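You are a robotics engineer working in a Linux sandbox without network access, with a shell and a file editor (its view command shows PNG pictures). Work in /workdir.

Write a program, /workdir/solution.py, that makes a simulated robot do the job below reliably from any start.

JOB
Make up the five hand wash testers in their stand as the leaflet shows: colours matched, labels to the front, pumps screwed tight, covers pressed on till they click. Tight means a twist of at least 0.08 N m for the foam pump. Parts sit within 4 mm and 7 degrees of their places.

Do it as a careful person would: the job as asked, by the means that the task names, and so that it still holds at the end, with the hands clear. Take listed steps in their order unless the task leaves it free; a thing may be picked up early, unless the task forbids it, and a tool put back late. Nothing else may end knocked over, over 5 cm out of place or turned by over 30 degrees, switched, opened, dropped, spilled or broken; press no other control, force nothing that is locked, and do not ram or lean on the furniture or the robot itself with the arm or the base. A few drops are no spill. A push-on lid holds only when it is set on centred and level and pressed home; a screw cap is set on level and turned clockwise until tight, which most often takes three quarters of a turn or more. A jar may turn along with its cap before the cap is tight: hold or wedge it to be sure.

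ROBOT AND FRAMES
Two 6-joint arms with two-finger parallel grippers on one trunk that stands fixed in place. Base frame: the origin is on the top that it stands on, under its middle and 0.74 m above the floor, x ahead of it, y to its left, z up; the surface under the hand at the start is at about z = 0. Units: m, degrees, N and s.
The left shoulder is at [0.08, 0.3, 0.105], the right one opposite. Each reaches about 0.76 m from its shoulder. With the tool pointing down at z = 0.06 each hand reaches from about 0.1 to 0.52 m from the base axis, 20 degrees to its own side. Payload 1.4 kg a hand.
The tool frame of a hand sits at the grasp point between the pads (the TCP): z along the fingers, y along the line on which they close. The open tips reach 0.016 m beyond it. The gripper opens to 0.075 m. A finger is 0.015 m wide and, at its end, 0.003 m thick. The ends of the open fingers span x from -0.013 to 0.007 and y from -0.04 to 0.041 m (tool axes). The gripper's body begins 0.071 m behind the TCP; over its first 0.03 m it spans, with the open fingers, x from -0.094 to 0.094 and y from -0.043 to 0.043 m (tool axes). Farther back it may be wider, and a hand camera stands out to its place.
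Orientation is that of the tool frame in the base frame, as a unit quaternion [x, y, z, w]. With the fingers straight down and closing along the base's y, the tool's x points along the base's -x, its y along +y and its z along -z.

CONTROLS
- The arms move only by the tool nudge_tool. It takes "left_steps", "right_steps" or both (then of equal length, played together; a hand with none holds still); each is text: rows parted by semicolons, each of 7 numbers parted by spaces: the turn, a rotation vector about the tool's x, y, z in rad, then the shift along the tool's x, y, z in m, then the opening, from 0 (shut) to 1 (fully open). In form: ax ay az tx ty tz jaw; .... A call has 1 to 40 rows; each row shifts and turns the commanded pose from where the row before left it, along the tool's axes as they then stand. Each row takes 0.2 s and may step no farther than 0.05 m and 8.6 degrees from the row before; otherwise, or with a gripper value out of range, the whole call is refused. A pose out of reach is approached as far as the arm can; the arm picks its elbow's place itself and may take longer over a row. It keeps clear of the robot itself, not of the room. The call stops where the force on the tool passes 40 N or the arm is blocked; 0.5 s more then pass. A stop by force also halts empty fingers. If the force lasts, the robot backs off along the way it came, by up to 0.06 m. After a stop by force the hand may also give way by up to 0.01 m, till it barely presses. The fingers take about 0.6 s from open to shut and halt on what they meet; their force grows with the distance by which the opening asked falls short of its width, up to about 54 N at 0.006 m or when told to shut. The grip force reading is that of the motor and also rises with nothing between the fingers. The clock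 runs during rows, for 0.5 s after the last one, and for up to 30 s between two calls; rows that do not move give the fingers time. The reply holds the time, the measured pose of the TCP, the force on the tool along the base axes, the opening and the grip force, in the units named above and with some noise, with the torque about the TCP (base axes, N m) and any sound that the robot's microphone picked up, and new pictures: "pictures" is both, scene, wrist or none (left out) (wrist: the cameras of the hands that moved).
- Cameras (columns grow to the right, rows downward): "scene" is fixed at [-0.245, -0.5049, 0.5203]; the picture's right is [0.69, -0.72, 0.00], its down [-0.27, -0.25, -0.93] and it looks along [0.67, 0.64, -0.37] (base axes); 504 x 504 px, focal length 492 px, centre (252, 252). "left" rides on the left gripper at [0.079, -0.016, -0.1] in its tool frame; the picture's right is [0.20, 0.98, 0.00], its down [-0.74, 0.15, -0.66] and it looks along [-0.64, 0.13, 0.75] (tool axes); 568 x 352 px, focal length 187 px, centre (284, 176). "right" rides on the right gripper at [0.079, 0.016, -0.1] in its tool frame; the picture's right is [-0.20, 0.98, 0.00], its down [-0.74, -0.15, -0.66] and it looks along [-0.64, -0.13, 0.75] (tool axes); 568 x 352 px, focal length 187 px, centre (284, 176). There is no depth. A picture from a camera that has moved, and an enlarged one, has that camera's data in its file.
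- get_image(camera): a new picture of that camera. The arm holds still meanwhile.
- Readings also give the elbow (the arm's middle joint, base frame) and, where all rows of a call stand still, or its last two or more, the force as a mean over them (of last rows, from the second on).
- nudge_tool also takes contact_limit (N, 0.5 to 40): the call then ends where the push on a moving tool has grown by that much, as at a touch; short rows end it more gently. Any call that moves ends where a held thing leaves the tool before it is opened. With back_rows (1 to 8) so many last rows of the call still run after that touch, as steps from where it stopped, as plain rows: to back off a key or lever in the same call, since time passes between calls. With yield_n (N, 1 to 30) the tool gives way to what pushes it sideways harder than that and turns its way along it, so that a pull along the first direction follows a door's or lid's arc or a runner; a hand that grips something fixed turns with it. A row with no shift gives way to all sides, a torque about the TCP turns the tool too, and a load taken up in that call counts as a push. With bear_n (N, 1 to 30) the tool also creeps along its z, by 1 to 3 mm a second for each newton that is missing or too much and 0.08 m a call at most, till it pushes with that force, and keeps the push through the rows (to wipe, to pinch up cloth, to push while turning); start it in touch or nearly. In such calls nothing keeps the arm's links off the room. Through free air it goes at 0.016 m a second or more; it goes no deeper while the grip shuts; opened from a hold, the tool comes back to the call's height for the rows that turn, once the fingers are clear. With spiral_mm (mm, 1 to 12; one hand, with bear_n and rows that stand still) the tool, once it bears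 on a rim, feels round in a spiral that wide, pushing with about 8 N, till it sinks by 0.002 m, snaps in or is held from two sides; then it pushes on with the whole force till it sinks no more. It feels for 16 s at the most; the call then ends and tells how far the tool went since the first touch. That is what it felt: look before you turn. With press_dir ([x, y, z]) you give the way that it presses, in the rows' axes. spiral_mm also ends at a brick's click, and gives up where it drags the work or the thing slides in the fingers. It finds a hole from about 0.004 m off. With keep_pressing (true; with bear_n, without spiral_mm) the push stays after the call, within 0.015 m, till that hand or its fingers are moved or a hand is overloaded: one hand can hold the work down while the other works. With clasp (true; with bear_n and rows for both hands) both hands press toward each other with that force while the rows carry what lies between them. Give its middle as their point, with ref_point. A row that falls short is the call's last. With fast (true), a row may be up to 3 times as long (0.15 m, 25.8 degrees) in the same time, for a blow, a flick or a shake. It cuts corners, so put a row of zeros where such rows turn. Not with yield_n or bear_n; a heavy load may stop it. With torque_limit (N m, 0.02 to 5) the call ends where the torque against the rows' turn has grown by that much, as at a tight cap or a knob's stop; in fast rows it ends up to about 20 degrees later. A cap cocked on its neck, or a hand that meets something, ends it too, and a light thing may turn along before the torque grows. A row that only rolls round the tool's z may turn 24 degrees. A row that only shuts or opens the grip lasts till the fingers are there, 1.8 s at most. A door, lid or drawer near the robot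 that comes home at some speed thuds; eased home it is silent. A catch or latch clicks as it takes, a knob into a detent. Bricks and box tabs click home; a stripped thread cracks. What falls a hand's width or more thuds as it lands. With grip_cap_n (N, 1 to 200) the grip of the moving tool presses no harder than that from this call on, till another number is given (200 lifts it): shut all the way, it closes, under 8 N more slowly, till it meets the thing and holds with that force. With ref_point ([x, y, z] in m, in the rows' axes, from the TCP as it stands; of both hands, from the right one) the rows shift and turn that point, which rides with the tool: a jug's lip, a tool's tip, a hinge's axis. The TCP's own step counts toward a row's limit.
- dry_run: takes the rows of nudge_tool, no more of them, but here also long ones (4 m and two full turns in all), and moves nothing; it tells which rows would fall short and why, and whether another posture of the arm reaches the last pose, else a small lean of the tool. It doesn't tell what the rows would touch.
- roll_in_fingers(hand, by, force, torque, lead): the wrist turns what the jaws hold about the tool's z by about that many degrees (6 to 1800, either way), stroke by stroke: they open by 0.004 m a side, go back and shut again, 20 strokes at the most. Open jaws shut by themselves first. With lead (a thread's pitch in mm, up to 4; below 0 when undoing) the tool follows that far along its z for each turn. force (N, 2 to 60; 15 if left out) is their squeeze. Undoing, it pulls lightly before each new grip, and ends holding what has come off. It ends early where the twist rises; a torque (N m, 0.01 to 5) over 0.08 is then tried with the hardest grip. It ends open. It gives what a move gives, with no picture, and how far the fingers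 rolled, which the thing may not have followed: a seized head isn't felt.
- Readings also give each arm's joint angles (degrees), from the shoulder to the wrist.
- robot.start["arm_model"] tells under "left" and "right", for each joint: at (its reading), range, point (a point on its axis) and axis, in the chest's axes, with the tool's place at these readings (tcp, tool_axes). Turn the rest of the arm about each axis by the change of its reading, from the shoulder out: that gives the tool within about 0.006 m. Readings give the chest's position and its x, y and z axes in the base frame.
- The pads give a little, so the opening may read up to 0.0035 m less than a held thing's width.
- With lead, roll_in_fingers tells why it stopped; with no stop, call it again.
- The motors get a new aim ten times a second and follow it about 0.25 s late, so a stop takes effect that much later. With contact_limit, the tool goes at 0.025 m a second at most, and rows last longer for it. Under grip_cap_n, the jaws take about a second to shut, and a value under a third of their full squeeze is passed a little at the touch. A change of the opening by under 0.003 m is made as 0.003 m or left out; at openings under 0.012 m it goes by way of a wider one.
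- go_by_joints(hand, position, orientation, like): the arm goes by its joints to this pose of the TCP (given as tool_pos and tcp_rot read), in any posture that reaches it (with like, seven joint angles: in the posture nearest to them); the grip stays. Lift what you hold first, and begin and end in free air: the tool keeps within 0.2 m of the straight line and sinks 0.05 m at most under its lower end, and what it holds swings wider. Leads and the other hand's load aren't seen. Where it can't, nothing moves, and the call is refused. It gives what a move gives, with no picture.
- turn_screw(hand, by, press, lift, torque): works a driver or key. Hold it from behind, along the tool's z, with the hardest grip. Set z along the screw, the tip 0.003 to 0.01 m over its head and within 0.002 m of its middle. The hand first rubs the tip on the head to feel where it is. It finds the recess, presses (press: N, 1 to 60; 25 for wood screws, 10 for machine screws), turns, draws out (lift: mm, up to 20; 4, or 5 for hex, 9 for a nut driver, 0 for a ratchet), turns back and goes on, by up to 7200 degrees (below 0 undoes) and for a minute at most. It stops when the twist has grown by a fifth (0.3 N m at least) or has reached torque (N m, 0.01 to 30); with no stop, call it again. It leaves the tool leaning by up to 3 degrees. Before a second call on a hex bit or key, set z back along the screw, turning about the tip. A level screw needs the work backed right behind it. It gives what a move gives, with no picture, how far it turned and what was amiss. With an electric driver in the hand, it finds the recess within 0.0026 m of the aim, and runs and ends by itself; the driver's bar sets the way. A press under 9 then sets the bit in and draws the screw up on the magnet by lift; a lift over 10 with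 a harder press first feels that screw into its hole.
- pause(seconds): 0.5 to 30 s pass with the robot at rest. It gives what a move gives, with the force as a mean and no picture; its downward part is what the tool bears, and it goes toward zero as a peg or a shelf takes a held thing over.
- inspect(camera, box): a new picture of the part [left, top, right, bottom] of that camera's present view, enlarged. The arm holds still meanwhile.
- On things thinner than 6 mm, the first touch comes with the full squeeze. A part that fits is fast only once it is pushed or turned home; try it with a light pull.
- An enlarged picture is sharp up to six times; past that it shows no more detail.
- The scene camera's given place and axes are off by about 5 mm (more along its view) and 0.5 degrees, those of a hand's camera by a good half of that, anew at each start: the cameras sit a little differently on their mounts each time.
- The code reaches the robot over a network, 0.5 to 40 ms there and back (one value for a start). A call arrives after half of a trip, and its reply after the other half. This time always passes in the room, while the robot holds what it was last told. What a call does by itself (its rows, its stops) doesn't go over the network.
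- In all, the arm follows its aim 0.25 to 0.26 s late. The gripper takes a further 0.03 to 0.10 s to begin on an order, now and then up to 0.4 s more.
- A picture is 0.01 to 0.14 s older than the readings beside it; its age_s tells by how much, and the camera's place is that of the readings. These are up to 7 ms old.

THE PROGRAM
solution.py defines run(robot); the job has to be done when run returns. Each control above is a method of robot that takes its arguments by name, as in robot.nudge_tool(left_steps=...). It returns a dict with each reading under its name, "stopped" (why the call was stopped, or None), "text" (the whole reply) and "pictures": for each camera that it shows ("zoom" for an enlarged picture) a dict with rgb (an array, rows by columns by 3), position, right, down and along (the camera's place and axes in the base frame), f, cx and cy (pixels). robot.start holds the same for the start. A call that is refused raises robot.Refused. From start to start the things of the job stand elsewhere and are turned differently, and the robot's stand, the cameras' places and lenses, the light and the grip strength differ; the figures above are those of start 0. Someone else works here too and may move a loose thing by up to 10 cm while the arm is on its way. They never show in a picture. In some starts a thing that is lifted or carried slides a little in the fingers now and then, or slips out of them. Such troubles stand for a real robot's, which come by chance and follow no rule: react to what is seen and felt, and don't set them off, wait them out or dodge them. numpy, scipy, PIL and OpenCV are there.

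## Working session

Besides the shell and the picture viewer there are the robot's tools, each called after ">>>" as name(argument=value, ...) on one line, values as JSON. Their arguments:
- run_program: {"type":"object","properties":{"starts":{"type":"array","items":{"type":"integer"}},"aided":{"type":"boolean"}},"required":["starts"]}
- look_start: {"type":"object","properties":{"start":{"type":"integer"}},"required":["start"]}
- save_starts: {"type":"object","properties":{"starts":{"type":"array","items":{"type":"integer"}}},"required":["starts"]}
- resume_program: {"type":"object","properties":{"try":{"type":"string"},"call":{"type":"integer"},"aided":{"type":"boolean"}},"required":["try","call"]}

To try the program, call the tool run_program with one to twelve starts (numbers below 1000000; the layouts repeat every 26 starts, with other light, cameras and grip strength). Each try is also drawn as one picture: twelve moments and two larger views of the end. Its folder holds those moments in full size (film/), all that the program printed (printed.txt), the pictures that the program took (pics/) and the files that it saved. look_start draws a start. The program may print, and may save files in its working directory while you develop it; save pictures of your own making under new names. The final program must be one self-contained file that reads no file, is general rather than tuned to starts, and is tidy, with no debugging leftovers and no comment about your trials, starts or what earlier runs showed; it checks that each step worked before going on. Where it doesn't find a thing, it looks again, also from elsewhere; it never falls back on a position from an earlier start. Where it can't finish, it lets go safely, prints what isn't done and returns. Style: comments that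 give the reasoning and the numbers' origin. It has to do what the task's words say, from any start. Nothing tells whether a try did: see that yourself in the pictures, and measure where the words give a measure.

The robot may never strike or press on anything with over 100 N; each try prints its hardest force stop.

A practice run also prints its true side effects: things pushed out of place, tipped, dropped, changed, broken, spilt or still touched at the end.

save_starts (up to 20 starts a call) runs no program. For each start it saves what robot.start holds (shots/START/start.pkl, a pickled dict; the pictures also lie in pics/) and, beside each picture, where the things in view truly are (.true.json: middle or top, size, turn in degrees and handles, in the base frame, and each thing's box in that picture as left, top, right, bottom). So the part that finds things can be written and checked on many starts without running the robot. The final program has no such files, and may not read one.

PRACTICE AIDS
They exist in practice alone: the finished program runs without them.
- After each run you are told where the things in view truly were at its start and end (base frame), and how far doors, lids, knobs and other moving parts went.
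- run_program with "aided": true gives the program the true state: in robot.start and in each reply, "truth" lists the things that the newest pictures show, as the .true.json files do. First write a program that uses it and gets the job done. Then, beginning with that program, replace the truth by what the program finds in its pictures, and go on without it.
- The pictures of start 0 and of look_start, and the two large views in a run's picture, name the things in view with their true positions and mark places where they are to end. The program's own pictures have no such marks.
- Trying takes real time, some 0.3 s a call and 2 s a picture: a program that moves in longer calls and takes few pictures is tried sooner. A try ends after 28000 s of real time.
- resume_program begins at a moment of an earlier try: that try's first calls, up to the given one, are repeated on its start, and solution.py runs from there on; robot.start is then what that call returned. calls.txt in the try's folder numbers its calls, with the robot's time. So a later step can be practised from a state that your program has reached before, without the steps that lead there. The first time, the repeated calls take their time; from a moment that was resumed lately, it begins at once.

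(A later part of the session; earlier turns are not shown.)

```bash
cd /workdir && cat src/60_arm.py src/70_search.py
```

```text
# ---------------------------------------------------------------- an arm

# Measured on the arms, shoulder to wrist: the joints' springs (N m / rad), how far friction leaves each
# short of its aim, and the play between its motor, which is read, and its link.
STIFFNESS = np.array([80.0, 80.0, 80.0, 10.0, 10.0, 10.0])
DEADBAND = np.array([0.4, 0.68, 0.62, 0.66, 0.55, 0.5]) * DEG
PLAY = np.array([0.15, 0.05, 0.04, 0.04, 0.12, 0.09]) * DEG
# How far the readings are off for good, and how far that wanders with the posture.
OFFSET = np.array([0.8, 0.8, 0.8, 3.5, 3.5, 3.5]) * DEG
SLACK = np.array([0.1, 0.1, 0.1, 0.18, 0.18, 0.18]) * DEG
ROW_SHIFT, ROW_TURN = 0.033, 7.2 * DEG    # a row may take 0.05 m and 8.6 degrees; the rest is for the lead


class Stopped(Trouble):
    """The robot ended a move early."""


def limb(link, a, b):
    """A rod from a to b, 45 mm in radius, that moves with one of the arm's links."""
    rod = Thing(Shape([turned(None, (-40, 45), (size(b - a) / MM + 40, 45))]))
    rod.link, rod.home = link, pose(a, rot(unit(np.cross(UP, b - a)) * math.acos(unit(b - a)[2])))
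    return rod


class Arm:
    """One arm. The poses it is given and tells are true ones, as far as the filter knows them.

    Its state in the filter: six joint offsets, six slacks that fade as it moves, and a shift.
    """

    def __init__(self, robot, side, belief, lens_frame):
        self.robot, self.side, self.belief = robot, side, belief
        self.sign = 1 if side == "left" else -1
        self.chain = Chain(robot.start["arm_model"][side], np.array(robot.start["chest position"]))
        self.state, self.q, self.play = np.zeros(15), self.chain.at.copy(), np.zeros(6)
        self.opening, self.held, self.partner, self.sounds, self.free_at = FULL_OPENING, None, None, "", 0.0
        belief.admit(self, np.r_[OFFSET, SLACK, [3 * MM] * 3])
        self.fingers = [Thing(finger_shape(s), parent=self) for s in (1, -1)]
        # The forearm's tube starts 60 mm above the elbow's axis, and a motor stands 40 mm out from the wrist.
        # Sideways, the elbow needs 90 mm.
        shoulder, elbow, wrist, hinge = self.chain.points[1:5]
        crest = elbow + 0.06 * unit(np.cross(np.cross(wrist - elbow, UP), wrist - elbow))
        motor = hinge + 0.04 * unit((hinge - wrist) @ self.chain.axes[4] * self.chain.axes[4])
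        self.limbs = [limb(1, shoulder, elbow), limb(2, crest, wrist), limb(3, wrist, hinge)]
        self.knuckles = [(1, (shoulder + 2 * elbow) / 3, 0.045), (2, elbow, 0.054), (3, hinge, 0.045), (3, motor, 0.035)]
        self.knuckles += [(2, point, 0.04) for point in [*np.linspace(crest, wrist, 5), elbow + (0, self.sign * 0.05, 0)]]
        self.read(robot.start)
        self.forget_aim()
        self.trail = [self.q]
        self.lens = belief.admit(Thing(LENS, inverse(self.frame) @ lens_frame, self), [2.5 * MM] * 3 + [0.3 * DEG] * 3)
        self.body = self.fingers + self.limbs + [self.lens, Thing(HAND, np.eye(4), self)]

    # ---- where it is

    def adjust(self, state, step):
        self.state = state + step
        self.offsets = self.state[:6] + self.state[6:12]
        self.angles = self.q + self.offsets - PLAY * self.play
        # Whatever the offsets, the hand starts within millimetres of where it is read.
        at_start = self.chain.forward(self.chain.at + self.state[:6])[:3, 3]
        self.shift = self.state[12:] + self.chain.home[:3, 3] - at_start
        self.frame, self.rates = shifted(self.chain.forward(self.angles), self.shift), None

    def motion(self, n):
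        if self.rates is None:
            screws = self.chain.screws(self.angles, -self.shift)
            at_start = self.chain.screws(self.chain.at + self.state[:6], self.chain.home[:3, 3])
            self.rates = np.hstack([screws - np.eye(6, 3) @ at_start[:3], screws, np.eye(6, 3)])
        M = np.zeros((6, n))
        M[:, self.slot] = self.rates
        return M

    def read(self, reply):
        self.reply = reply
        # The angles come rounded to 0.1 degrees; the pose, good to 0.1 mm, sharpens them.
        q = np.radians(self.reading("joint angles"))[REAL_JOINTS]
        told = pose(self.reading("tool_pos"), from_quaternion(self.reading("tcp_rot")))
        weight = 1 / np.array([0.1 * MM] * 3 + [0.06 * DEG] * 3)
        J = self.chain.screws(q, told[:3, 3]) * weight[:, None]
        q += np.linalg.solve(J.T @ J + np.eye(6) / (0.04 * DEG) ** 2, J.T @ (weight * gap(self.chain.forward(q), told)))
        turn, self.q = q - self.q, q
        self.play = np.clip(self.play + turn / (0.25 * DEG), -1, 1)
        keep = 0.98 * np.exp(-np.abs(turn).sum() / (40 * DEG) - np.minimum(np.abs(turn) / (3 * DEG), 0.1))
        slack, P = np.arange(6, 12) + self.slot.start, self.belief.P
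        P[slack, :] *= keep[:, None]
        P[:, slack] *= keep
        P[slack, slack] += SLACK ** 2 * (1 - keep ** 2)
        P[slack - 6, slack - 6] += (SLACK / 4) ** 2 * (1 - keep ** 2)
        self.adjust(self.state * np.r_[np.ones(6), keep, np.ones(3)], 0)
        self.width = self.reading("width")
        for finger, side in zip(self.fingers, (1, -1)):
            finger.state = pose((0, side * self.width / 2, 0))
        links = self.chain.links(self.angles)
        for rod in self.limbs:
            rod.state = shifted(links[rod.link] @ rod.home, self.shift)

    def heed(self, reply):
        """Takes in a reply for both arms: one at rest still creeps, by some 2 mm in two minutes."""
        self.read(reply)
        self.partner.read(reply)

    def reading(self, name):
        return self.reply[f"{self.side}_{name}"]

    def solve(self, T):
        """The readings at which the hand truly has these poses."""
        return self.chain.solve(shifted(T, -self.shift)) - self.offsets

    def forward(self, q):
        return shifted(self.chain.forward(q + self.offsets), self.shift)

    def balls(self, q, opening):
        """Balls that fill hand and arm, for an array of readings and openings: (poses, balls, 4)."""
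        hand = hand_balls(np.broadcast_to(opening, len(q)))
        hand[:, -1, :3] += self.lens.state[:3, 3]
        links = shifted(self.chain.links(q + self.offsets), self.shift)
        arm = [carried(links[:, link], np.r_[point, radius][None]) for link, point, radius in self.knuckles]
        return np.concatenate([carried(links[:, 5] @ self.chain.home, hand)] + arm, 1)

    def per_newton(self, q, point):
        """How far each joint's spring is wound up when the hand presses straight down on a point with 1 N."""
        return -self.chain.screws(q + self.offsets, point - self.shift)[2] / STIFFNESS

    # ---- how it moves

    def steps(self, start, end):
        """Joint aims that lead from start to end, each within one row's reach of the last."""
        step = gap(*self.chain.forward(np.array([start, end])))
        if size(step[:3]) < 0.048 and size(step[3:]) < 8.4 * DEG:
            return [end]
        return self.steps(start, (start + end) / 2) + self.steps((start + end) / 2, end)

    def as_text(self, aims):
        """The robot's rows for going from the first of the joint aims through the others."""
        poses = self.chain.forward(np.array(aims))
        rows = [(*rotvec(D[:3, :3]), *D[:3, 3], self.opening / FULL_OPENING) for D in np.linalg.inv(poses[:-1]) @ poses[1:]]
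        return {f"{self.side}_steps": "; ".join(" ".join(f"{v:.6f}" for v in row) for row in rows)}

    def send(self, aims, **options):
        """Plays one row for each set of joint aims, or several where one would be too long."""
        path = [self.aim]
        for aim in aims:
            path += self.steps(path[-1], aim)
        for first in range(0, len(path) - 1, 40):
            stretch = path[first:first + 41]
            self.heed(self.robot.nudge_tool(**self.as_text(stretch), pictures="none", **options))
            self.aim, stopped = stretch[-1], self.reply["stopped"]
            self.sounds += "".join(line for line in self.reply["text"].splitlines() if line.startswith("heard"))
            if stopped:
                self.forget_aim()
                raise Stopped(f"the {self.side} arm stopped: {stopped}")
            if self.held and self.empty:
                raise Trouble(f"the {self.held.name} has slipped out")

    def rehearse(self, path):
        """Asks the robot whether it would follow a path: if it swerves round itself, it may hit other things."""
        self.learn_aim()
        rows = self.rows(np.vstack([self.q, path]), 1.0)[1:]
        rows = rows[::-1][::math.ceil(len(rows) / 40)][::-1]
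        if "every row is in reach" not in self.robot.dry_run(**self.as_text([self.aim, *rows]))["text"]:
            raise Trouble(f"the {self.side} arm would come too near the robot itself")

    @property
    def empty(self):
        """Whether the fingers are nearer together than the thinnest hold, a pump's tube, lets them come."""
        return self.width < 1.6 * MM

    def forget_aim(self):
        """After a touch, neither the aim nor what the joints have lately missed it by can be trusted."""
        self.aim, self.aim_known, self.sag = self.q, False, np.zeros(6)

    def learn_aim(self):
        """Rows count from the last aim, which is not told. A move by joints to where it is sets it."""
        if not self.aim_known:
            here, T = self.q, self.chain.forward(self.q)
            try:
                self.heed(self.robot.go_by_joints(hand=self.side, position=T[:3, 3].tolist(),
                                                  orientation=to_quaternion(T[:3, :3]).tolist()))
                self.aim, self.aim_known = here, True
            except self.robot.Refused:
                self.aim = here

    def rows(self, path, pace):
        """A path through joint readings, cut into rows of even speed."""
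        fine = np.vstack([np.linspace(a, b, 8, endpoint=False) for a, b in zip(path, path[1:])] + [path[-1]])
        poses = self.chain.forward(fine)
        shift = np.linalg.norm(np.diff(poses[:, :3, 3], axis=0), axis=1) / ROW_SHIFT
        turn = np.linalg.norm(np.diff(poses[:, :3, :3], axis=0), axis=(1, 2)) / math.sqrt(2) / ROW_TURN
        run = np.r_[0, np.cumsum(np.maximum(shift, turn))] / pace
        marks = np.linspace(0, run[-1], math.ceil(run[-1] + 1e-6) + 1)
        return np.array([np.interp(marks, run, joint) for joint in fine.T]).T

    def follow(self, path, pace=1.0, free=True, **options):
        """Runs along joint readings, each aim leading by the joint's deadband, and rests without strain.

        What the joints then miss by in free air is partly the arm's weight, and is allowed for next time.
        """
        if self.chain.room(np.array(path)).min() < min(self.chain.room(self.q), 0) - 1 * DEG:
            raise Trouble(f"a pose is out of the {self.side} arm's reach")
        self.learn_aim()
        rows = self.rows(np.vstack([self.q, path]), pace)
        aims = rows[1:] + np.clip(np.diff(rows, axis=0) / (0.1 * DEG), -1, 1) * DEADBAND
        aims = np.vstack([aims, aims[-1], aims[-1], rows[-1]]) + self.sag
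        self.send(np.clip(aims, self.chain.low, self.chain.high), **options)
        # In free air the hand comes to rest within 8 mm of its aim.
        miss = size(gap(*self.chain.forward(np.array([self.q, rows[-1]])))[:3])
        if np.abs(rows[-1] - self.q).max() > 8 * DEG or (free and miss > 11 * MM):
            self.forget_aim()
            raise Stopped(f"the {self.side} arm was held up")
        if free:
            ran = np.abs(rows[-1] - rows[max(len(rows) - 4, 0)]) > 0.3 * DEG
            self.sag = np.clip(self.sag + 0.3 * ran * (rows[-1] - self.q), -1.5 * DEG, 1.5 * DEG)

    def go(self, way, then=()):
        """Follows a planned way, if the robot accepts that and what is to come after it, and remembers it."""
        self.rehearse([*way, *then])
        self.trail = [self.q, *way]
        self.follow(way)

    def line(self, goal, pace=1.0, free=True):
        """Goes straight to a pose."""
        step = gap(self.frame, goal)
        shares = np.linspace(0, 1, 2 + int(size(step[:3]) / (10 * MM) + size(step[3:]) / (4 * DEG)))[1:]
        path = self.solve(np.array([moved(self.frame, step * share) for share in shares]))
        # A motor has to cross its play before the link follows.
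        way = np.clip((path[-1] + self.offsets - self.angles) / (0.1 * DEG), -1, 1)
        self.follow(path + PLAY * np.where(np.abs(way) == 1, way, self.play), pace, free)

    def eased(self, T, room=3 * DEG):
        """The readings for a pose, leant outward as little as the wrist's range demands; None if that fails."""
        outward = unit((T[:3, 3] - self.chain.points[0]) * (1, 1, 0))
        q = self.solve(np.array([moved(T, np.r_[0, 0, 0, np.cross(outward, UP) * a * DEG]) for a in range(0, 61, 2)]))
        q[:, 5] = np.clip(q[:, 5], self.chain.low[5] + room, self.chain.high[5] - room)
        good = self.chain.room(q) > 0.99 * room
        return q[good.argmax()] if good.any() else None

    def retreat(self, step, pace=0.5):
        """Shifts the hand out of a tight spot, as far and as straight as the arm allows."""
        path = [self.eased(shifted(self.frame, step * share), 0.5 * DEG) for share in np.linspace(0, 1, 7)[1:]]
        self.follow([self.q] + [q for q in path if q is not None], pace, free=False)

    def back_off(self, distance):
        self.retreat(-distance * self.frame[:3, 2])

    def settle(self, goal, tolerance, point=(0, 0, 0)):
        """Corrects until a point (tool frame) is within the tolerance of where the goal puts it."""
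        for attempt in range(6):
            miss = size(place(goal, point) - place(self.frame, point)) + 0.02 * size(gap(self.frame, goal)[3:])
            if miss < tolerance:
                break
            if attempt > 1 and miss > tolerance + 3 * MM:
                self.forget_aim()
                raise Trouble(f"something is in the {self.side} hand's way")
            if attempt < 5:
                self.line(goal)

    def jaws(self, opening, force=None):
        """Opens or shuts at rest; the fingers need about a second."""
        self.opening = opening
        self.send(np.tile(self.aim, (5, 1)), **({"grip_cap_n": force} if force else {}))
# ---------------------------------------------------------------- finding things

CELL = 6 * MM
GRID = np.stack(np.meshgrid(np.arange(0.02, 0.74, CELL), np.arange(-0.5, 0.62, CELL), [0.0]), -1)
TOP = GRID.reshape(-1, 3)    # spots all over the work top
COMPASS = ring(0, 1000, n=3)[:, :2]


def paint_of(thing):
    return thing.colour or "wood"


def look_up(image, pixels):
    """The image's values at the pixels; not a number outside it."""
    x, y = np.round(pixels).astype(int).T
    inside = (x >= 0) & (y >= 0) & (x < image.shape[1]) & (y < image.shape[0])
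    return np.where(inside, image[y * inside, x * inside], np.nan).T


def unexplained(picture, look, known):
    """Where the picture shows a paint that none of the known things accounts for."""
    share = picture.share(look).copy()
    for thing in known:
        if paint_of(thing) == look:
            for solid in thing.shape.solids:
                pixels, depth = picture.project(place(thing.frame, solid.coarse))
                if depth.min() > 0.015:
                    hull = cv2.convexHull(np.round(pixels).astype(np.int32))
                    cv2.fillConvexPoly(share, hull, 0)
                    cv2.polylines(share, [hull], True, 0, 3)
    return share


def outline_score(picture, share, shape, frames, tolerance):
    """For each frame: along how much of the painted outline there is paint just inside and none outside."""
    corners = np.vstack([solid.coarse for solid in shape.painted])
    corners = corners[ConvexHull(corners).vertices]
    pixels, depth = picture.project(corners @ frames[:, :3, :3].transpose(0, 2, 1) + frames[:, None, :3, 3])
    ends = np.take_along_axis(pixels, (pixels @ COMPASS.T).argmax(1)[..., None], 1)
    sides = np.roll(ends, -1, 1) - ends
    length = np.linalg.norm(sides, axis=2) + 1e-6
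    out = sides[..., ::-1] * (1, -1) / length[..., None]
    out *= np.maximum(tolerance * picture.f / np.maximum(depth.mean(1), 0.03), 2)[:, None, None]
    score = 0
    for part in (1 / 6, 1 / 2, 5 / 6):
        middle = np.clip(ends + part * sides, -1e4, 1e4)
        score = score + np.nan_to_num(look_up(share, middle - out) * (1 - look_up(share, middle + out))) / 3
    return (score * length).sum(1) / length.sum(1) * (depth.min(1) > 0.015)


def likeliest(thing, frames, pictures, known, count=3):
    """A few of the frames, unlike each other, at which the thing's outline best fits the unexplained paint."""
    shares = [unexplained(picture, paint_of(thing), known) for picture in pictures]
    score = sum(outline_score(p, share, thing.shape, frames, 5 * MM) ** 2 for p, share in zip(pictures, shares))
    best = []
    while len(best) < count and score.max(initial=0) > 0.1:
        best.append(frames[score.argmax()])
        cosines = (frames[:, :3, :3] * best[-1][:3, :3]).sum(1)
        alike = ((np.abs(cosines[:, 0]) > 0.85) | (thing.shape in (PUMP, COVER))) & (cosines[:, 2] > 0.85)
        score[alike & (np.linalg.norm(frames[:, :3, 3] - best[-1][:3, 3], axis=1) < 0.02)] = 0
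    return best


def guesses(thing, postures, pictures, known, spots):
    """The likeliest places for a thing, over one of the spots and in one of the postures (frames over the origin)."""
    hearts = (postures @ np.r_[thing.shape.painted[0].centre, 1])[:, :3]
    votes = np.zeros(len(spots))
    for picture in pictures:
        pixels, depth = picture.project(spots + hearts[0, 2] * UP)
        # Closing the gaps keeps labels and holes from outvoting the paint round them.
        share = cv2.blur(unexplained(picture, paint_of(thing), known), (3, 3))
        filled = cv2.morphologyEx(share, cv2.MORPH_CLOSE, np.ones((15, 15)))
        votes += np.nan_to_num(look_up(filled, np.clip(pixels, -1e4, 1e4))) * (depth > 0.015)
    cells = np.argsort(-votes)[:min(1500, 16000 // len(postures))]
    cells = spots[cells[votes[cells] > 0.5]]
    centred = np.tile(shifted(postures, -hearts * (1, 1, 0)), (len(cells), 1, 1, 1))
    return likeliest(thing, shifted(centred, cells[:, None]).reshape(-1, 4, 4), pictures, known)


def tumbled(part, step_deg):
    """Postures of a part at every slant and heading, in even steps, with the middle of its paint at the origin."""
    spins = [0] if part.kind.round else range(0, 180, step_deg)
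    return np.array([standing(0, 0, 0, heading) @ pose(R=rot((0, slant * DEG, 0))) @ standing(0, 0, 0, spin * DEG)
                     for slant in range(0, 181, step_deg) for spin in spins
                     for heading in np.linspace(0, 2 * math.pi, 1 + round(360 / step_deg * math.sin(slant * DEG)), False)]
                    ) @ pose(-part.shape.painted[0].centre)


def guesses_askew(part, pictures, known, spots):
    """The likeliest places for a part that has fallen onto or against something: first roughly, then finely."""
    space = np.concatenate([spots + UP * z for z in np.arange(15, 120, 10) * MM])
    around = np.array(list(itertools.product((-6, 0, 6), repeat=3))) * MM
    hearts = [place(T, part.shape.painted[0].centre) for T in guesses(part, tumbled(part, 60), pictures, known, space)]
    fine = tumbled(part, 18 if part.kind.round else 26)
    return [frame for heart in hearts for frame in guesses(part, fine, pictures, known, heart + around)]


def slid(state):
    """The places in the hand (tool frame) that a part can reach by sliding along the pads and swinging between them."""
    slides = [pose(PAD + (x * MM, 0, z * MM), rot((0, swing * DEG, 0)))
              for x in range(-28, 29, 4) for z in range(-12, 41, 4) for swing in range(-64, 65, 8)]
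    return np.array(slides) @ pose(-PAD) @ state


def along_tube(frame, pictures):
    """A lying pump's frame, turned about its collar until its tube runs along a thin line in the pictures.

    Its head may be propped up by the nozzle or by something under it, so all flatter slants are tried.
    """
    rest, collar = PUMPS.rests[1], place(frame, PUMPS.grip)
    swings, slants = (grid.ravel() * DEG for grid in np.meshgrid(np.arange(-24, 25, 2), np.arange(0, -17, -2)))
    axes = turns(UP, math.atan2(frame[1, 2], frame[0, 2]) + swings) @ turns((0, 1, 0), slants) @ rest[:3, :3]
    collar[2] = place(rest, PUMPS.grip)[2]
    tube = collar + axes[:, None, :, 2] * (np.arange(3, 40, 4) * MM - PUMPS.grip[2])[:, None]
    score = 0.05 * (slants - np.abs(swings))
    for picture in pictures:
        pixels, depth = picture.project(tube)
        run = pixels[:, :1] - pixels[:, -1:]
        aside = run[..., ::-1] * (1, -1) / (np.linalg.norm(run, axis=2, keepdims=True) + 1e-6)
        aside = aside * np.maximum(4.5 * MM * picture.f / np.maximum(depth, 0.03), 2.5)[..., None]
        left, middle, right = (np.log(picture.sample(pixels + k * aside).mean(2) + 6) for k in (-1, 0, 1))
        lighter = np.clip(middle - np.maximum(left, right), 0, 0.2)
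        score = score + (lighter * picture.shows(pixels, depth)).mean(1)
    return pose(collar, axes[score.argmax()]) @ pose(-PUMPS.grip)


def pocket_row(picture):
    """The likeliest place for the stand: five dark holes in a row, each with wood all round it."""
    light = np.log(picture.rgb.mean(2) + 6)

    def around(image, radius):
        """The image's mean on a circle about each spot, level with the stand's top."""
        pixels, depth = picture.project(TOP + ring(STAND_TOP / MM, radius, n=3)[:, None])
        return look_up(image, np.clip(pixels, -1e4, 1e4)).mean(0) * (depth.min(0) > 0.015)

    # A circle of 31 mm runs between a pocket's corners (29 mm) and the stand's sides (35 mm).
    holes = around(picture.share("wood"), 31) * np.clip(around(light, 31) - around(light, 8), 0, 0.6)
    holes = np.nan_to_num(holes).reshape(GRID.shape[:2])
    # Widened peaks still line up when the camera is some degrees off.
    holes = holes + cv2.dilate(holes, np.ones((3, 3)))
    best = (-1, None)
    for yaw in np.arange(0, 180, 3) * DEG:
        cells = np.outer(list(POCKET_X.values()), (math.sin(yaw), math.cos(yaw))) / CELL
        score = sum(np.roll(holes, cell, (0, 1)) for cell in np.round(cells).astype(int))
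        best = max(best, (score.max(), standing(*TOP[score.argmax()], yaw)), key=FIRST)
    return best[1]


def coarse_correction(belief, picture, things):
    """A first guess for a camera that may be degrees off: the best of many draws from the belief."""
    n = len(belief.P)
    values, vectors = np.linalg.eigh(belief.P)
    draws = np.random.default_rng(0).normal(size=(4000, n)) * np.sqrt(np.maximum(values, 0)) @ vectors.T
    lens, score = picture.follow_camera(n), 0
    for thing in things:
        twists = draws @ (thing.motion(n) - lens).T
        frames = np.tile(thing.frame, (len(draws), 1, 1))
        frames[:, :3] += np.cross(twists[:, 3:, None], thing.frame[None, :3], axis=1)
        frames[:, :3, 3] += twists[:, :3]
        score = score + outline_score(picture, picture.share(paint_of(thing)), thing.shape, frames, 8 * MM) * thing.shape.radius
    return draws[np.argmax(score)]


def wall_seam(pictures, nearest):
    """The y of the dark seam at the foot of the left wall, from `nearest` outward; close by if none shows."""
    across, along = np.arange(nearest, 0.62, MM), np.arange(0.12, 0.6, 4 * MM)
    spots, score = np.stack(np.broadcast_arrays(along, across[:, None], 0.0), -1), 0
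    for picture in pictures:
        before, on, beyond = (picture.brightness(spots + (0, aside * MM, 0)) for aside in (-9, 0, 9))
        score = score + np.nan_to_num(np.clip(np.minimum(before, beyond) - on, 0, 0.2)).mean(1)
    # Shade and grain alone score about 0.03, a seam 0.2 and more.
    return across[score.argmax()] if score.max() > 0.08 else nearest + 0.05


def leaflet_place(pictures):
    """The frame at which the leaflet's outline is most clearly lighter inside than out."""
    run, rim, nil = np.linspace(-0.9, 0.9, 10), np.ones(10), np.zeros(10)
    out = np.c_[np.zeros(40), np.r_[nil, nil, rim, -rim], np.r_[rim, -rim, nil, nil]]
    points = (out + np.abs(out[:, [0, 2, 1]]) * np.tile(run, 4)[:, None] + UP) * LEAFLET.high * (0, 1, 0.5)

    def best(xs, ys, degrees, margin):
        frames = np.array([standing(x, y, 0, a * DEG) for x in xs for y in ys for a in degrees]) @ LEANING
        inner, outer = (spin(frames[:, None, :3, :3], points + out * k) + frames[:, None, :3, 3] for k in (-margin, margin))
        score = sum(np.nan_to_num(np.clip(p.brightness(inner) - p.brightness(outer), -0.05, 0.15)).mean(1) for p in pictures)
        return frames[score.argmax()]

    x, y = best(np.arange(0.34, 0.7, 8 * MM), np.arange(-0.2, 0.35, 8 * MM), (-4, 0, 4), 7 * MM)[:2, 3]
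    near = np.arange(-12, 13, 2) * MM
    return best(x + near, y + near, range(-9, 10), 3 * MM)
```

```bash
cd /workdir && cat dev/m8.py dev/t46.py dev/build.py; head -30 solution.py
```

```text
# practice only: opens the jaws during some carries
DROP={'bottle':2,'pump':1,'cover':2}; _D={'travel':False}
_send=Arm.send; _travel=Surveyor.travel
def _tr(s,arm,*a,**k):
    if 'rng' not in _D:
        rng=_D['rng']=np.random.default_rng(int(s.world.robot.start['pictures']['scene']['rgb'].sum()))
        _D['set']={f'{c} {kind}' for kind,n in DROP.items() for c in rng.permutation(COLOURS)[:n]}
    _D['travel']=arm
    try: return _travel(s,arm,*a,**k)
    finally: _D['travel']=None
def _sd(s,aims,**k):
    p=s.held
    if p is not None and _D['travel'] is s and p.name in _D['set'] and len(aims)>6:
        _D['set'].discard(p.name); n=_D['rng'].integers(2,min(len(aims)-3,9)); path=[s.aim]
        for a in aims[:n+3]: path+=s.steps(path[-1],a)
        (key,text),=s.as_text(path).items()
        rows=[r if i<n else ' '.join(r.split()[:6]+[str(min(1,(s.width+.008)/.075))]) for i,r in enumerate(text.split('; '))]
        s.heed(s.robot.nudge_tool(**{key:'; '.join(rows)},pictures='none')); s.aim,s.aim_known=s.q,False
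        raise Stopped(f'DROP {p.name}')
    return _send(s,aims,**k)
Arm.send=_sd; Surveyor.travel=_tr
# offline: bottle drops near the origin; top views of those without a plan
import sys; A=sys.argv[1:]; sys.argv=sys.argv[:1]
exec(open('/workdir/dev/plan2.py').read())
if "EXTRA" in os.environ: exec(open(os.environ["EXTRA"]).read())
COL=dict(pink=(180,105,255),yellow=(0,220,220),green=(0,160,0),blue=(255,80,0),orange=(0,130,255))
def topview(S,part,txt):
    im=np.full((330,300,3),235,np.uint8); px=lambda P:np.c_[(.58-P[:,1])*420,(.68-P[:,0])*450].astype(np.int32)
    for t in S.world.surroundings+S.planner.fixed+S.world.known():
        for so in t.shape.solids:
            c=place(t.frame,so.coarse); c=c[c[:,2]<.2] if t in S.world.surroundings and (c[:,2]<.2).sum()>2 else c; h=cv2.convexHull(px(c)); col=COL.get(t.colour,(60,100,150) if t.name else (170,170,170))
            cv2.fillConvexPoly(im,h,col); t is part and cv2.polylines(im,[h],True,(0,0,0))
    cv2.putText(im,txt,(2,325),0,.4,(0,0,0)); return im
kind=A[0]; rng=np.random.default_rng(int(A[1])); print_=print; ims=[]; ok=0
for n in range(int(A[2])):
    i=rng.choice([1,2,4,5,6,8,9,11,13,14,15,19,20,24]); out=[]; S=build(i); W=S.world; P=S.planner
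    order={'b':0,'p':1,'c':2}[kind]; groups=[W.bottles,W.pumps,W.covers]
    for g in groups[:order]:
        for p in g: W.stack(p,np.eye(4)); p.fast=True
    g=list(groups[order]); rng.shuffle(g); part=g[0]
    for p in g[1:1+rng.integers(5)]: W.stack(p,np.eye(4)); p.fast=True
    a,b=part.frame[:3,3],part.goal[:3,3]
    while True:
        c=(a+(b-a)*rng.uniform()**2+rng.normal(size=3)*.04)*(1,1,0); rest=part.kind.rests[1+(kind=='b' and rng.uniform()<.2)]
        T=standing(*c,rng.uniform(0,7))@shifted(rest,-place(rest,part.shape.middle)*(1,1,0))
        if kind=='b' and rng.uniform()<.5: T=T@TURN_ABOUT
        pts=np.vstack([part.shape.outposts,(part.shape.outposts+np.r_[part.shape.middle,0])/2,[np.r_[part.shape.middle,.012]]])
        if clearances(carried(T[None],pts),P.obstacles(part)+W.surroundings)[0,1:].min()>0: break
    W.lay(part,T,1,1); t=time.time()
    if len(A)>3 and str(n) not in A[3:]: continue
    im=topview(S,part,f'{n} L{i} '+('edge' if abs(T[2,0])>.5 else 'flat'))
    def print(*a): out.append('<<'+str(a[0])[:22]+'>>')
    for k in range(3):
        try: S.work_through([part]); break
        except Trouble as e: print(e); S.shun_attempt(); part.found=True; [S.recover(x) for x in S.arms]
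    print=print_
    if S.done(part): ok+=1
    else: ims.append(im)
    if not S.done(part) or len(A)>3: print(n,'L',i,S.done(part),'%.0fs'%(time.time()-t),*[o.split('[')[0] if o[0] in 'bpc' else '>' if o[0]=='-' else o for o in out][:8],flush=True)
print('ok',ok,'of',n+1)
if ims: tile(ims[:15],5,f'/workdir/dev/m{A[1]}.png')
# python3 dev/build.py [extra files...] [path/ckN.pkl]: src/*.py (+ dev files for practice) -> solution.py
import glob,sys,os
parts=[open(f).read().strip('\n') if f.endswith('.py') else f'RESUME={os.path.abspath(f)!r}' for f in sorted(glob.glob('/workdir/src/*.py'))+sys.argv[1:]]
open('/workdir/solution.py','w').write('\n\n\n'.join(parts)+'\n')
import copy
import itertools
import math
from collections import namedtuple
from operator import itemgetter

import cv2
import numpy as np
from scipy.linalg import block_diag
from scipy.spatial import ConvexHull
from scipy.spatial.distance import cdist

MM = 0.001
DEG = math.pi / 180
UP = np.array([0.0, 0.0, 1.0])
FIRST = itemgetter(0)


class Trouble(Exception):
    """A step did not work out; the text says what was seen or felt."""


# ---------------------------------------------------------------- poses

def rot(vector):
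    return cv2.Rodrigues(np.asarray(vector, float))[0]


def rotvec(R):
    """The rotation vector of R; the sine form keeps very small turns exact."""
```

View /workdir/dev/m11.png

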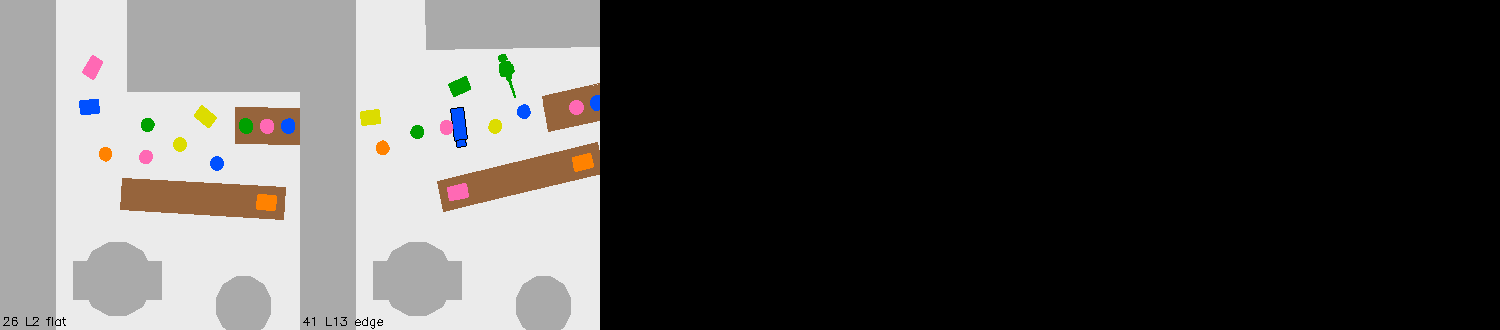

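```bash
cd /workdir && cat src/30_picture.py src/40_chain.py src/50_belief.py
```

```text
# ---------------------------------------------------------------- pictures

# Hue (degrees) and saturation of each paint and of the wood, with the grey top made neutral.
PAINT = {"pink": (-30, 0, 0.27, 0.85), "yellow": (41, 55, 0.62, 1.2), "green": (105, 152, 0.38, 1.2),
         "blue": (207, 234, 0.52, 1.2), "orange": (3, 23.3, 0.5, 1.2), "wood": (22, 41, 0.30, 0.86)}


def hue_and_saturation(rgb):
    hsv = cv2.cvtColor(np.ascontiguousarray(rgb, np.float32), cv2.COLOR_RGB2HSV)
    # Gloss makes orange paler and a little redder. The slant in the hue keeps it apart from the wood.
    hue = (hsv[..., 0] + 60) % 360 - 60 + 7 * (0.9 - hsv[..., 1])
    # Grain makes near-black pixels look colourful, so their saturation is faded out.
    return hue, hsv[..., 1] * np.clip((hsv[..., 2] - 6) / 10, 0, 1)


def paint_share(hue, saturation, look):
    """0 to 1: how well each pixel matches a paint."""
    low, high, pale, deep = PAINT[look]
    by_hue = np.minimum(hue - low, high - hue) / 4 + 0.5
    by_saturation = np.minimum(saturation - pale, deep - saturation) / 0.1 + 0.5
    return np.clip(by_hue, 0, 1) * np.clip(by_saturation, 0, 1)


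def grey_balance(rgb):
    """The colour cast, from the nearly grey pixels: top and walls fill most of a whole picture."""
    pixels = rgb[::3, ::3].reshape(-1, 3).astype(np.float32)
    top = pixels.max(1)
    grey = pixels[(top > 45) & (top < 245) & (top - pixels.min(1) < 0.3 * top)]
    return np.median(grey / grey.mean(1, keepdims=True), 0)


class Picture:
    """A picture with its lens. `frame` is where its `camera` is now believed to have been, and `screens`
    are the robot's own parts and the surroundings, which may be in the way."""

    def __init__(self, data, balance):
        self.camera, self.f = None, data["f"]
        self.centre = np.array([data["cx"], data["cy"]]) - 0.5
        self.rgb = cv2.GaussianBlur(data["rgb"].astype(np.float32) / balance, (0, 0), 0.7)
        self.extent = np.array(self.rgb.shape[1::-1])
        axes = rot(rotvec(np.array([data["right"], data["down"], data["along"]], float).T))
        self.frame = pose(data["position"], axes)
        self.unsure, self.shares, self.screens = 0.0, {}, []

    def follow_camera(self, n):
        """Takes the camera's newest place, unless it has moved on; tells how the filter moves the picture."""
        if self.unsure:
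            return np.zeros((6, n))
        self.frame = self.camera.frame
        return self.camera.motion(n)

    def still(self):
        """A copy that no longer follows or corrects its camera, and is trusted to a millimetre."""
        picture = copy.copy(self)
        picture.unsure = 1 * MM
        picture.screens = [Thing(screen.shape, screen.frame) for screen in self.screens]
        return picture

    def share(self, look):
        if not self.shares:
            hue, saturation = hue_and_saturation(self.rgb)
            self.shares.update({name: paint_share(hue, saturation, name) for name in PAINT})
        return self.shares[look]

    def project(self, points):
        """Pixels and depths of points given in the base frame."""
        local = (points - self.frame[:3, 3]) @ self.frame[:3, :3]
        depth = local[..., 2]
        return local[..., :2] / np.maximum(depth, 1e-3)[..., None] * self.f + self.centre, depth

    def shows(self, pixels, depth, border=0):
        return (depth > 0.015) & (pixels >= border).all(-1) & (pixels <= self.extent - 1 - border).all(-1)

    def sees(self, points, things=()):
        """Which of the points are in the picture, and behind neither a screen nor one of the things."""
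        return self.shows(*self.project(points)) & ~hidden(self.frame[:3, 3], points, [*things, *self.screens])

    def sample(self, pixels):
        pixels = pixels.astype(np.float32)
        return cv2.remap(self.rgb, pixels[..., 0], pixels[..., 1], cv2.INTER_LINEAR, borderMode=cv2.BORDER_REPLICATE)

    def brightness(self, points):
        """The logarithm of the brightness at some points in space; not a number where they are not in the picture."""
        pixels, depth = self.project(points)
        return np.where(self.shows(pixels, depth), np.log(self.sample(pixels).mean(2) + 6), np.nan)

    def find_edges(self, pixels, normals, look, reach):
        """How far along each outward normal the true edge lies (px), and how clear it is (0 to 1)."""
        band = 4
        steps = np.arange(-reach - band, reach + band + 1)
        lines = pixels[:, None] + steps[:, None] * normals[:, None]
        side = (normals[:, ::-1] * (1, -1))[:, None]
        profile = sum(self.sample(lines + k * side) for k in (-1, 0, 1)) / 3
        if look in PAINT:
            level = paint_share(*hue_and_saturation(profile), look)
        else:
            level = np.log(profile.mean(2) + 6) * (-1.6 if look == "dark" else 2.5)
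        sums = np.cumsum(np.pad(level, ((0, 0), (1, 0))), 1)
        at = np.arange(band, len(steps) - band)
        contrast = ((sums[:, at] - sums[:, at - band]) - (sums[:, at + band + 1] - sums[:, at + 1])) / band
        if look == "white":
            contrast = np.abs(contrast)
        # Of several edges the nearer one is likelier.
        nearness = 1 - 0.5 * (steps[at] / (reach + 1)) ** 2
        best = at[np.argmax(np.tanh(contrast) * nearness, 1)]
        rows = np.arange(len(pixels))
        clear = np.clip(contrast[rows, best - band], 0, 1)
        # A paint's share flips off-centre in a blurred edge; the steepest colour change does not.
        slope = np.zeros(level.shape)
        slope[:, 1:-1] = np.linalg.norm(profile[:, 2:] - profile[:, :-2], axis=2)
        near = best[:, None] + np.arange(-2, 3)
        peak = near[rows, np.argmax(slope[rows[:, None], near], 1)]
        a, b, c = (slope[rows, peak + k] for k in (-1, 0, 1))
        fraction = np.clip((a - c) / np.minimum(2 * (a - 2 * b + c), -1e-6), -0.5, 0.5)
        inside = self.shows(lines[rows, peak], np.ones(len(rows)), border=band)
        return steps[peak] + fraction, clear * inside


def along_loop(picture, loop, spacing):
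    """Evenly spread points on a closed line in space, with their normals out of it in the picture."""
    eye, axis = picture.frame[:3, 3], picture.frame[:3, 2]
    # Only what lies 20 mm or more before the camera counts.
    a, b = loop, np.roll(loop, -1, 0)
    da, db = (a - eye) @ axis, (b - eye) @ axis
    front = np.maximum(da, db) > 0.02
    cut = a + (b - a) * ((0.02 - da) / np.where(da == db, 1, db - da))[:, None]
    a, b = np.where(da[:, None] < 0.02, cut, a), np.where(db[:, None] < 0.02, cut, b)
    (pa, da), (pb, db) = picture.project(a), picture.project(b)
    length = np.linalg.norm(pb - pa, axis=1) * front
    ends = np.cumsum(length)
    marks = np.arange(spacing / 2, ends[-1], max(spacing, ends[-1] / 4000))
    k = np.searchsorted(ends, marks)
    share = 1 - (ends[k] - marks) / length[k]
    share = share * da[k] / (share * da[k] + (1 - share) * db[k])
    points = a[k] + share[:, None] * (b[k] - a[k])
    normals = ((pb - pa)[k] / length[k, None])[:, ::-1] * (1, -1)
    # Which way round the loop runs is judged in space, as part of it may lie behind the camera.
    if np.cross(loop - eye, np.roll(loop, -1, 0) - eye).sum(0) @ (loop.mean(0) - eye) < 0:
        normals = -normals
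    return points, normals


def outline_loop(eye, corners):
    """The corners of a convex piece that make its outline as seen from eye, in order."""
    rays = corners - eye
    rays /= np.linalg.norm(rays, axis=1, keepdims=True)
    axis = unit(rays.mean(0))
    u = unit(np.cross(axis, (0.6, 0.64, 0.48)))
    flat = np.c_[rays @ u, rays @ np.cross(axis, u)] / np.maximum(rays @ axis, 0.02)[:, None]
    return corners[cv2.convexHull(flat.astype(np.float32) * 1000, returnPoints=False).ravel()]


def outline(picture, thing, others, spacing=5):
    """Visible edge points of a thing: a list of (look, points, normals), one for each piece."""
    eye, T = picture.frame[:3, 3], thing.frame
    loops = [(s.look, s, outline_loop(eye, place(T, s.corners))) for s in thing.shape.solids if s.look]
    if (eye - T[:3, 3]) @ T[:3, 2] > thing.shape.high[2]:
        loops += [("dark", None, place(T, rim)) for rim in thing.shape.rims]
    found = []
    for look, solid, loop in loops:
        points, normals = along_loop(picture, loop, spacing)
        keep = picture.shows(*picture.project(points), border=3)
        points, normals = points[keep], normals[keep]
        if not len(points):
            continue
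        look = thing.colour if look == "own" else look
        keep = np.ones(len(points), bool)
        if solid is not None:
            own_eye, own_points = place(inverse(T), eye), place(inverse(T), points)
            for other in thing.shape.solids:
                if other is not solid:
                    before, in_line = other.hides(own_eye, own_points, 0.3 * MM)
                    keep &= ~(in_line if other.look == solid.look else before)
        keep &= ~hidden(eye, points, [o for o in others if o is not thing], look)
        if keep.any():
            found.append((look, points[keep], normals[keep]))
    return found


def hidden(eye, points, things, paint=None):
    """Which points lie behind one of the things, or nearly. A paint's edge is also lost before that paint."""
    result, blur = np.zeros(len(points), bool), 1.5 * MM
    rays = points - eye
    rays /= np.linalg.norm(rays, axis=1, keepdims=True)
    for thing in things:
        to_middle = place(thing.frame, thing.shape.middle) - eye
        near = to_middle @ to_middle - np.maximum(rays @ to_middle, 0) ** 2 < (thing.shape.radius + blur) ** 2
        if near.any():
            back = inverse(thing.frame)
            own_eye, own_points = place(back, eye), place(back, points[near])
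            for solid in thing.shape.solids:
                before, in_line = solid.hides(own_eye, own_points, blur)
                result[near] |= in_line if solid.look == "own" and thing.colour == paint else before
    return result
# ---------------------------------------------------------------- kinematics

REAL_JOINTS = [0, 1, 3, 4, 5, 6]    # the third of the seven readings is a dummy


def turns(axis, angles):
    """Rotation matrices about one axis for an array of angles."""
    K = np.cross(np.eye(3), axis)
    a = np.asarray(angles)[..., None, None]
    return np.eye(3) + np.sin(a) * K + (1 - np.cos(a)) * (K @ K)


def spin(R, v):
    return (R @ np.asarray(v)[..., None])[..., 0]


def angle_about(axis, a, b):
    """The turn about axis that brings a in line with b."""
    return np.arctan2(np.cross(a, b) @ axis, (a * b).sum(-1) - (a @ axis) * (b @ axis))


class Chain:
    """One arm's geometry as the robot describes it. All methods take whole arrays of poses."""

    def __init__(self, model, chest):
        self.at = np.radians(model["at"])[REAL_JOINTS]
        self.low, self.high = np.radians(model["range"])[REAL_JOINTS].T
        self.points = np.array(model["point"])[REAL_JOINTS] + chest
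        self.axes = np.array([unit(a) for a in np.array(model["axis"])[REAL_JOINTS]])
        self.home = pose(np.add(model["tcp"], chest), rot(rotvec(np.array(model["tool_axes"]).T)))
        # The last two axes cross in the plane of the arm, which allows a solution in closed form.
        self.wrist = self.points[5] + self.axes[5] * ((self.points[4] - self.points[5]) @ self.axes[5])
        # A straight elbow and a wrist turned square to the arm lose a freedom: keep well short of both.
        straight = self.at[2] - angle_about(self.axes[1], *np.diff(self.points[1:4], axis=0))
        self.low[2] = straight + 15 * DEG
        self.low[4] += 12 * DEG
        self.high[4] -= 12 * DEG

    def links(self, q):
        """How each link has moved from where the model shows it."""
        T = np.zeros(q.shape + (4, 4))
        for i in range(6):
            R = turns(self.axes[i], q[..., i] - self.at[i])
            T[..., i, :3, :3], T[..., i, :3, 3], T[..., i, 3, 3] = R, self.points[i] - R @ self.points[i], 1
            if i:
                T[..., i, :, :] = T[..., i - 1, :, :] @ T[..., i, :, :]
        return T

    def forward(self, q):
        return self.links(q)[..., 5, :, :] @ self.home

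    def screws(self, q, about=np.zeros(3)):
        """Shift of the point `about` and turn of the hand for a unit turn of each joint (6 by 6)."""
        T = self.links(q)
        axes = spin(T[:, :3, :3], self.axes)
        points = spin(T[:, :3, :3], self.points) + T[:, :3, 3]
        return np.vstack([np.cross(axes, about - points).T, axes.T])

    def solve(self, T):
        """Joint angles, elbow up, for tool poses; not a number where a pose is too far off."""
        (p1, p2, p3, p4, _, _), (a1, a2, _, _, a5, a6) = self.points, self.axes
        D = T @ inverse(self.home)
        wrist = D[..., :3, :3] @ self.wrist + D[..., :3, 3]
        t1 = angle_about(a1, self.wrist - p1, wrist - p1)
        back = turns(a1, -t1)
        R = back @ D[..., :3, :3]
        side, across = a2 @ a6, a2 @ np.cross(a5, a6)
        t5 = (np.arcsin(np.clip((R @ a6) @ a2, -1, 1)) - math.asin(side)) * np.sign(across)
        R5 = turns(a5, t5)
        pitch = angle_about(a2, R5 @ a6, R @ a6)
        t6 = angle_about(a6, a2 @ R, a2 @ R5)
        reach = spin(back, wrist - p1) + p1 - turns(a2, pitch) @ (self.wrist - p4) - p2
        upper, fore = p3 - p2, p4 - p3
        bend = ((reach ** 2).sum(-1) - upper @ upper - fore @ fore) / (2 * size(upper) * size(fore))
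        t3 = np.arccos(np.where(np.abs(bend) < 1, bend, np.nan)) - angle_about(a2, upper, fore)
        t2 = angle_about(a2, upper + turns(a2, t3) @ fore, reach)
        return self.at + np.stack([t1, t2, t3, wrap(pitch - t2 - t3), t5, t6], -1)

    def room(self, q):
        """How far the tightest joint is from its end; below 0 where there is no solution."""
        return np.nan_to_num(np.minimum(q - self.low, self.high - q).min(-1), nan=-1.0)
# ---------------------------------------------------------------- what is believed

class Thing:
    """Something with a place. It rides on its parent: a hand, the stand, a bottle or nothing.

    `askew` tells that it does not rest flat on the top, so that its height and lean are not known beforehand.
    `facing` sums up the signs that it is believed the right way round. `origin` is where it was last taken from.
    """

    def __init__(self, shape, state=None, parent=None, colour=None, name=None):
        self.shape, self.state, self.parent, self.colour, self.name = shape, state, parent, colour, name
        self.slot, self.found, self.askew, self.facing, self.origin = None, False, False, 0.0, state

    @property
    def frame(self):
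        return self.state if self.parent is None else self.parent.frame @ self.state

    def adjust(self, state, step):
        self.state = twisted(state, step)

    def motion(self, n):
        """How it moves (shift at the base origin, turn) with each of the filter's n numbers."""
        M = np.zeros((6, n)) if self.parent is None else self.parent.motion(n)
        if self.slot is not None:
            M[:, self.slot] = own_axes(self.frame)
        return M


class Part(Thing):
    """A bottle, pump or cover, which is to end at `seat` in the frame of `base`.

    `shunned` lists the arms and hand poses with which a step on it went wrong.
    """

    def __init__(self, kind, colour, base):
        super().__init__(kind.shape, np.eye(4), colour=colour, name=f"{colour} {kind.name}")
        self.kind, self.base = kind, base
        self.seat = pose((POCKET_X[colour] * (kind is BOTTLES), 0, kind.seat))
        self.fast = self.sought = self.in_the_way = False
        self.moves, self.fastenings, self.shunned = 0, 0, []

    @property
    def goal(self):
        return self.base.frame @ self.seat

    @property
    def placed(self):
        """Whether it is on its base; a bottle also has to be right down, with its label to the front."""
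        seated = self.state[0, 0] > 0.9 and self.state[2, 3] < self.kind.seat + 4 * MM
        return self.found and self.parent is self.base and (seated or self.kind is not BOTTLES)

    @property
    def upright(self):
        return lean_of(self.frame) < 25 * DEG


class Belief:
    """One Kalman filter over all that is known only roughly: cameras, joints and things.

    The readings are degrees off and the pockets leave under a millimetre, so every picture is used to
    correct the arm that took it as well as the things that it shows.
    """

    def __init__(self):
        self.P, self.members = np.zeros((0, 0)), []

    def admit(self, member, sigmas):
        member.slot = slice(len(self.P), len(self.P) + len(sigmas))
        self.P = block_diag(self.P, np.diag(np.square(sigmas)))
        self.members.append(member)
        return member

    def put(self, thing, frame, parent=None):
        """Starts a thing afresh at a place; doubt() then says how well that is known."""
        thing.parent, thing.state = parent, frame if parent is None else inverse(parent.frame) @ frame
        self.P[thing.slot, :] = self.P[:, thing.slot] = 0

    def attach(self, thing, parent):
        """Lets a thing ride on another parent from now on, and keeps all that is known of its place."""
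        n, frame = len(self.P), thing.frame
        F = np.eye(n)
        F[thing.slot] = np.linalg.solve(own_axes(frame), thing.motion(n) - (parent.motion(n) if parent else 0))
        self.P = F @ self.P @ F.T
        thing.parent, thing.state = parent, inverse(parent.frame) @ frame if parent else frame

    def doubt(self, thing, shift_mm, turn_deg, axes=None):
        """Adds doubt along and about the axes of the frame `axes`; by default upright ones at its middle."""
        T = thing.frame
        axes = pose(place(T, thing.shape.middle)) if axes is None else axes
        sigmas = np.r_[np.multiply(shift_mm, MM), np.multiply(turn_deg, DEG)]
        M = np.linalg.solve(own_axes(T), own_axes(axes)) * sigmas
        self.P[thing.slot, thing.slot] += M @ M.T

    def save(self):
        return self.P.copy(), [(m, m.state, getattr(m, "parent", None)) for m in self.members]

    def restore(self, saved):
        self.P = saved[0].copy()
        for member, state, parent in saved[1]:
            member.parent = parent
            member.adjust(state, np.zeros(member.slot.stop - member.slot.start))

    def fit(self, pictures, things, blockers, start=None):
        """Moves the belief until the things' outlines lie on the pictures' edges.

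        `start` is a first guess at the correction. Returns for each thing how many outline points
        should show, and at how many of them an edge was found.
        """
        n, before = len(self.P), [m.state for m in self.members]
        total, first_reach, dropped, P = np.zeros(n) if start is None else start, {}, set(), self.P
        for narrowing in (1, 0.45, 0.2, 0) if start is None else (0.45, 0.3, 0.2, 0):
            for member, state in zip(self.members, before):
                member.adjust(state, total[member.slot])
            groups = []
            for picture in pictures:
                lens = picture.follow_camera(n)
                for thing in things:
                    group = Edges(picture, thing, blockers, thing.motion(n) - lens)
                    if len(group.pull):
                        key = (picture, thing)
                        group.search(max(3, round(narrowing * first_reach.setdefault(key, group.spread(self.P)))))
                        group.used = key not in dropped
                        groups.append(group)
            step = np.zeros(n)
            for patience in (3, 1.5, 1, 1):
                A, b = np.zeros((n, n)), np.zeros(n)
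                for group in groups:
                    if group.used:
                        weighted = group.pull.T * group.weights(step, patience)
                        A += group.motion.T @ (weighted @ group.pull) @ group.motion
                        b += group.motion.T @ (weighted @ group.offset)
                P = np.linalg.solve(np.eye(n) + self.P @ A, self.P)
                step = P @ (b + A @ total) - total
            total = total + step
            # What still finds few edges is elsewhere or hidden, and must not pull at the rest.
            if narrowing < 0.3:
                met = {p: np.concatenate([[1]] + [g.matched(step) for g in groups if g.picture is p]).mean() for p in pictures}
                dropped = {(g.picture, g.thing) for g in groups if g.matched(step).mean() < 0.3 or met[g.picture] < 0.25}
        for member, state in zip(self.members, before):
            member.adjust(state, total[member.slot])
        self.P = (P + P.T) / 2
        for picture in pictures:
            picture.follow_camera(n)
        support = {thing: np.zeros(2) for thing in things}
        for group in groups:
            support[group.thing] += len(group.pull), group.matched(step).sum()
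        return support


class Edges:
    """One thing's outline in one picture, and the edges found near it."""

    def __init__(self, picture, thing, blockers, motion):
        self.picture, self.thing, self.motion = picture, thing, motion
        self.pieces = outline(picture, thing, blockers + picture.screens)
        points = np.vstack([np.zeros((0, 3))] + [piece[1] for piece in self.pieces])
        normals = np.vstack([np.zeros((0, 2))] + [piece[2] for piece in self.pieces])
        pixels, depth = picture.project(points)
        along = np.c_[normals * picture.f, -((pixels - picture.centre) * normals).sum(1)] / depth[:, None]
        along = along @ picture.frame[:3, :3].T
        self.pull = np.c_[along, np.cross(points, along)]
        # Edges are found to 0.35 px and the shapes are good to 0.2 mm.
        self.noise = np.hypot(0.35, (0.2 * MM + picture.unsure) * picture.f / depth)

    def spread(self, P):
        """How far from the outline (px) its edges may lie, by what is not yet known."""
        variance = ((self.pull @ (self.motion @ P @ self.motion.T)) * self.pull).sum(1)
        return min(2.5 * math.sqrt(np.percentile(variance + self.noise ** 2, 75)) + 2, 40)

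    def search(self, reach):
        found = [self.picture.find_edges(self.picture.project(points)[0], normals, look, reach)
                 for look, points, normals in self.pieces]
        self.reach = reach
        self.offset, clear = (np.concatenate(column) for column in zip(*found))
        self.clear = clear > 0.35

    def misfit(self, step):
        return np.abs(self.offset - self.pull @ (self.motion @ step))

    def weights(self, step, patience):
        scale = patience * np.maximum(1.5 * self.noise, self.reach / 6)
        # Neighbouring points err alike, so a whole outline counts as some 25 measurements.
        return self.clear / (1 + (self.misfit(step) / scale) ** 2) ** 2 / self.noise ** 2 * min(1, 25 / len(self.noise))

    def matched(self, step):
        return self.clear & (self.misfit(step) < 2.5 * self.noise)
```

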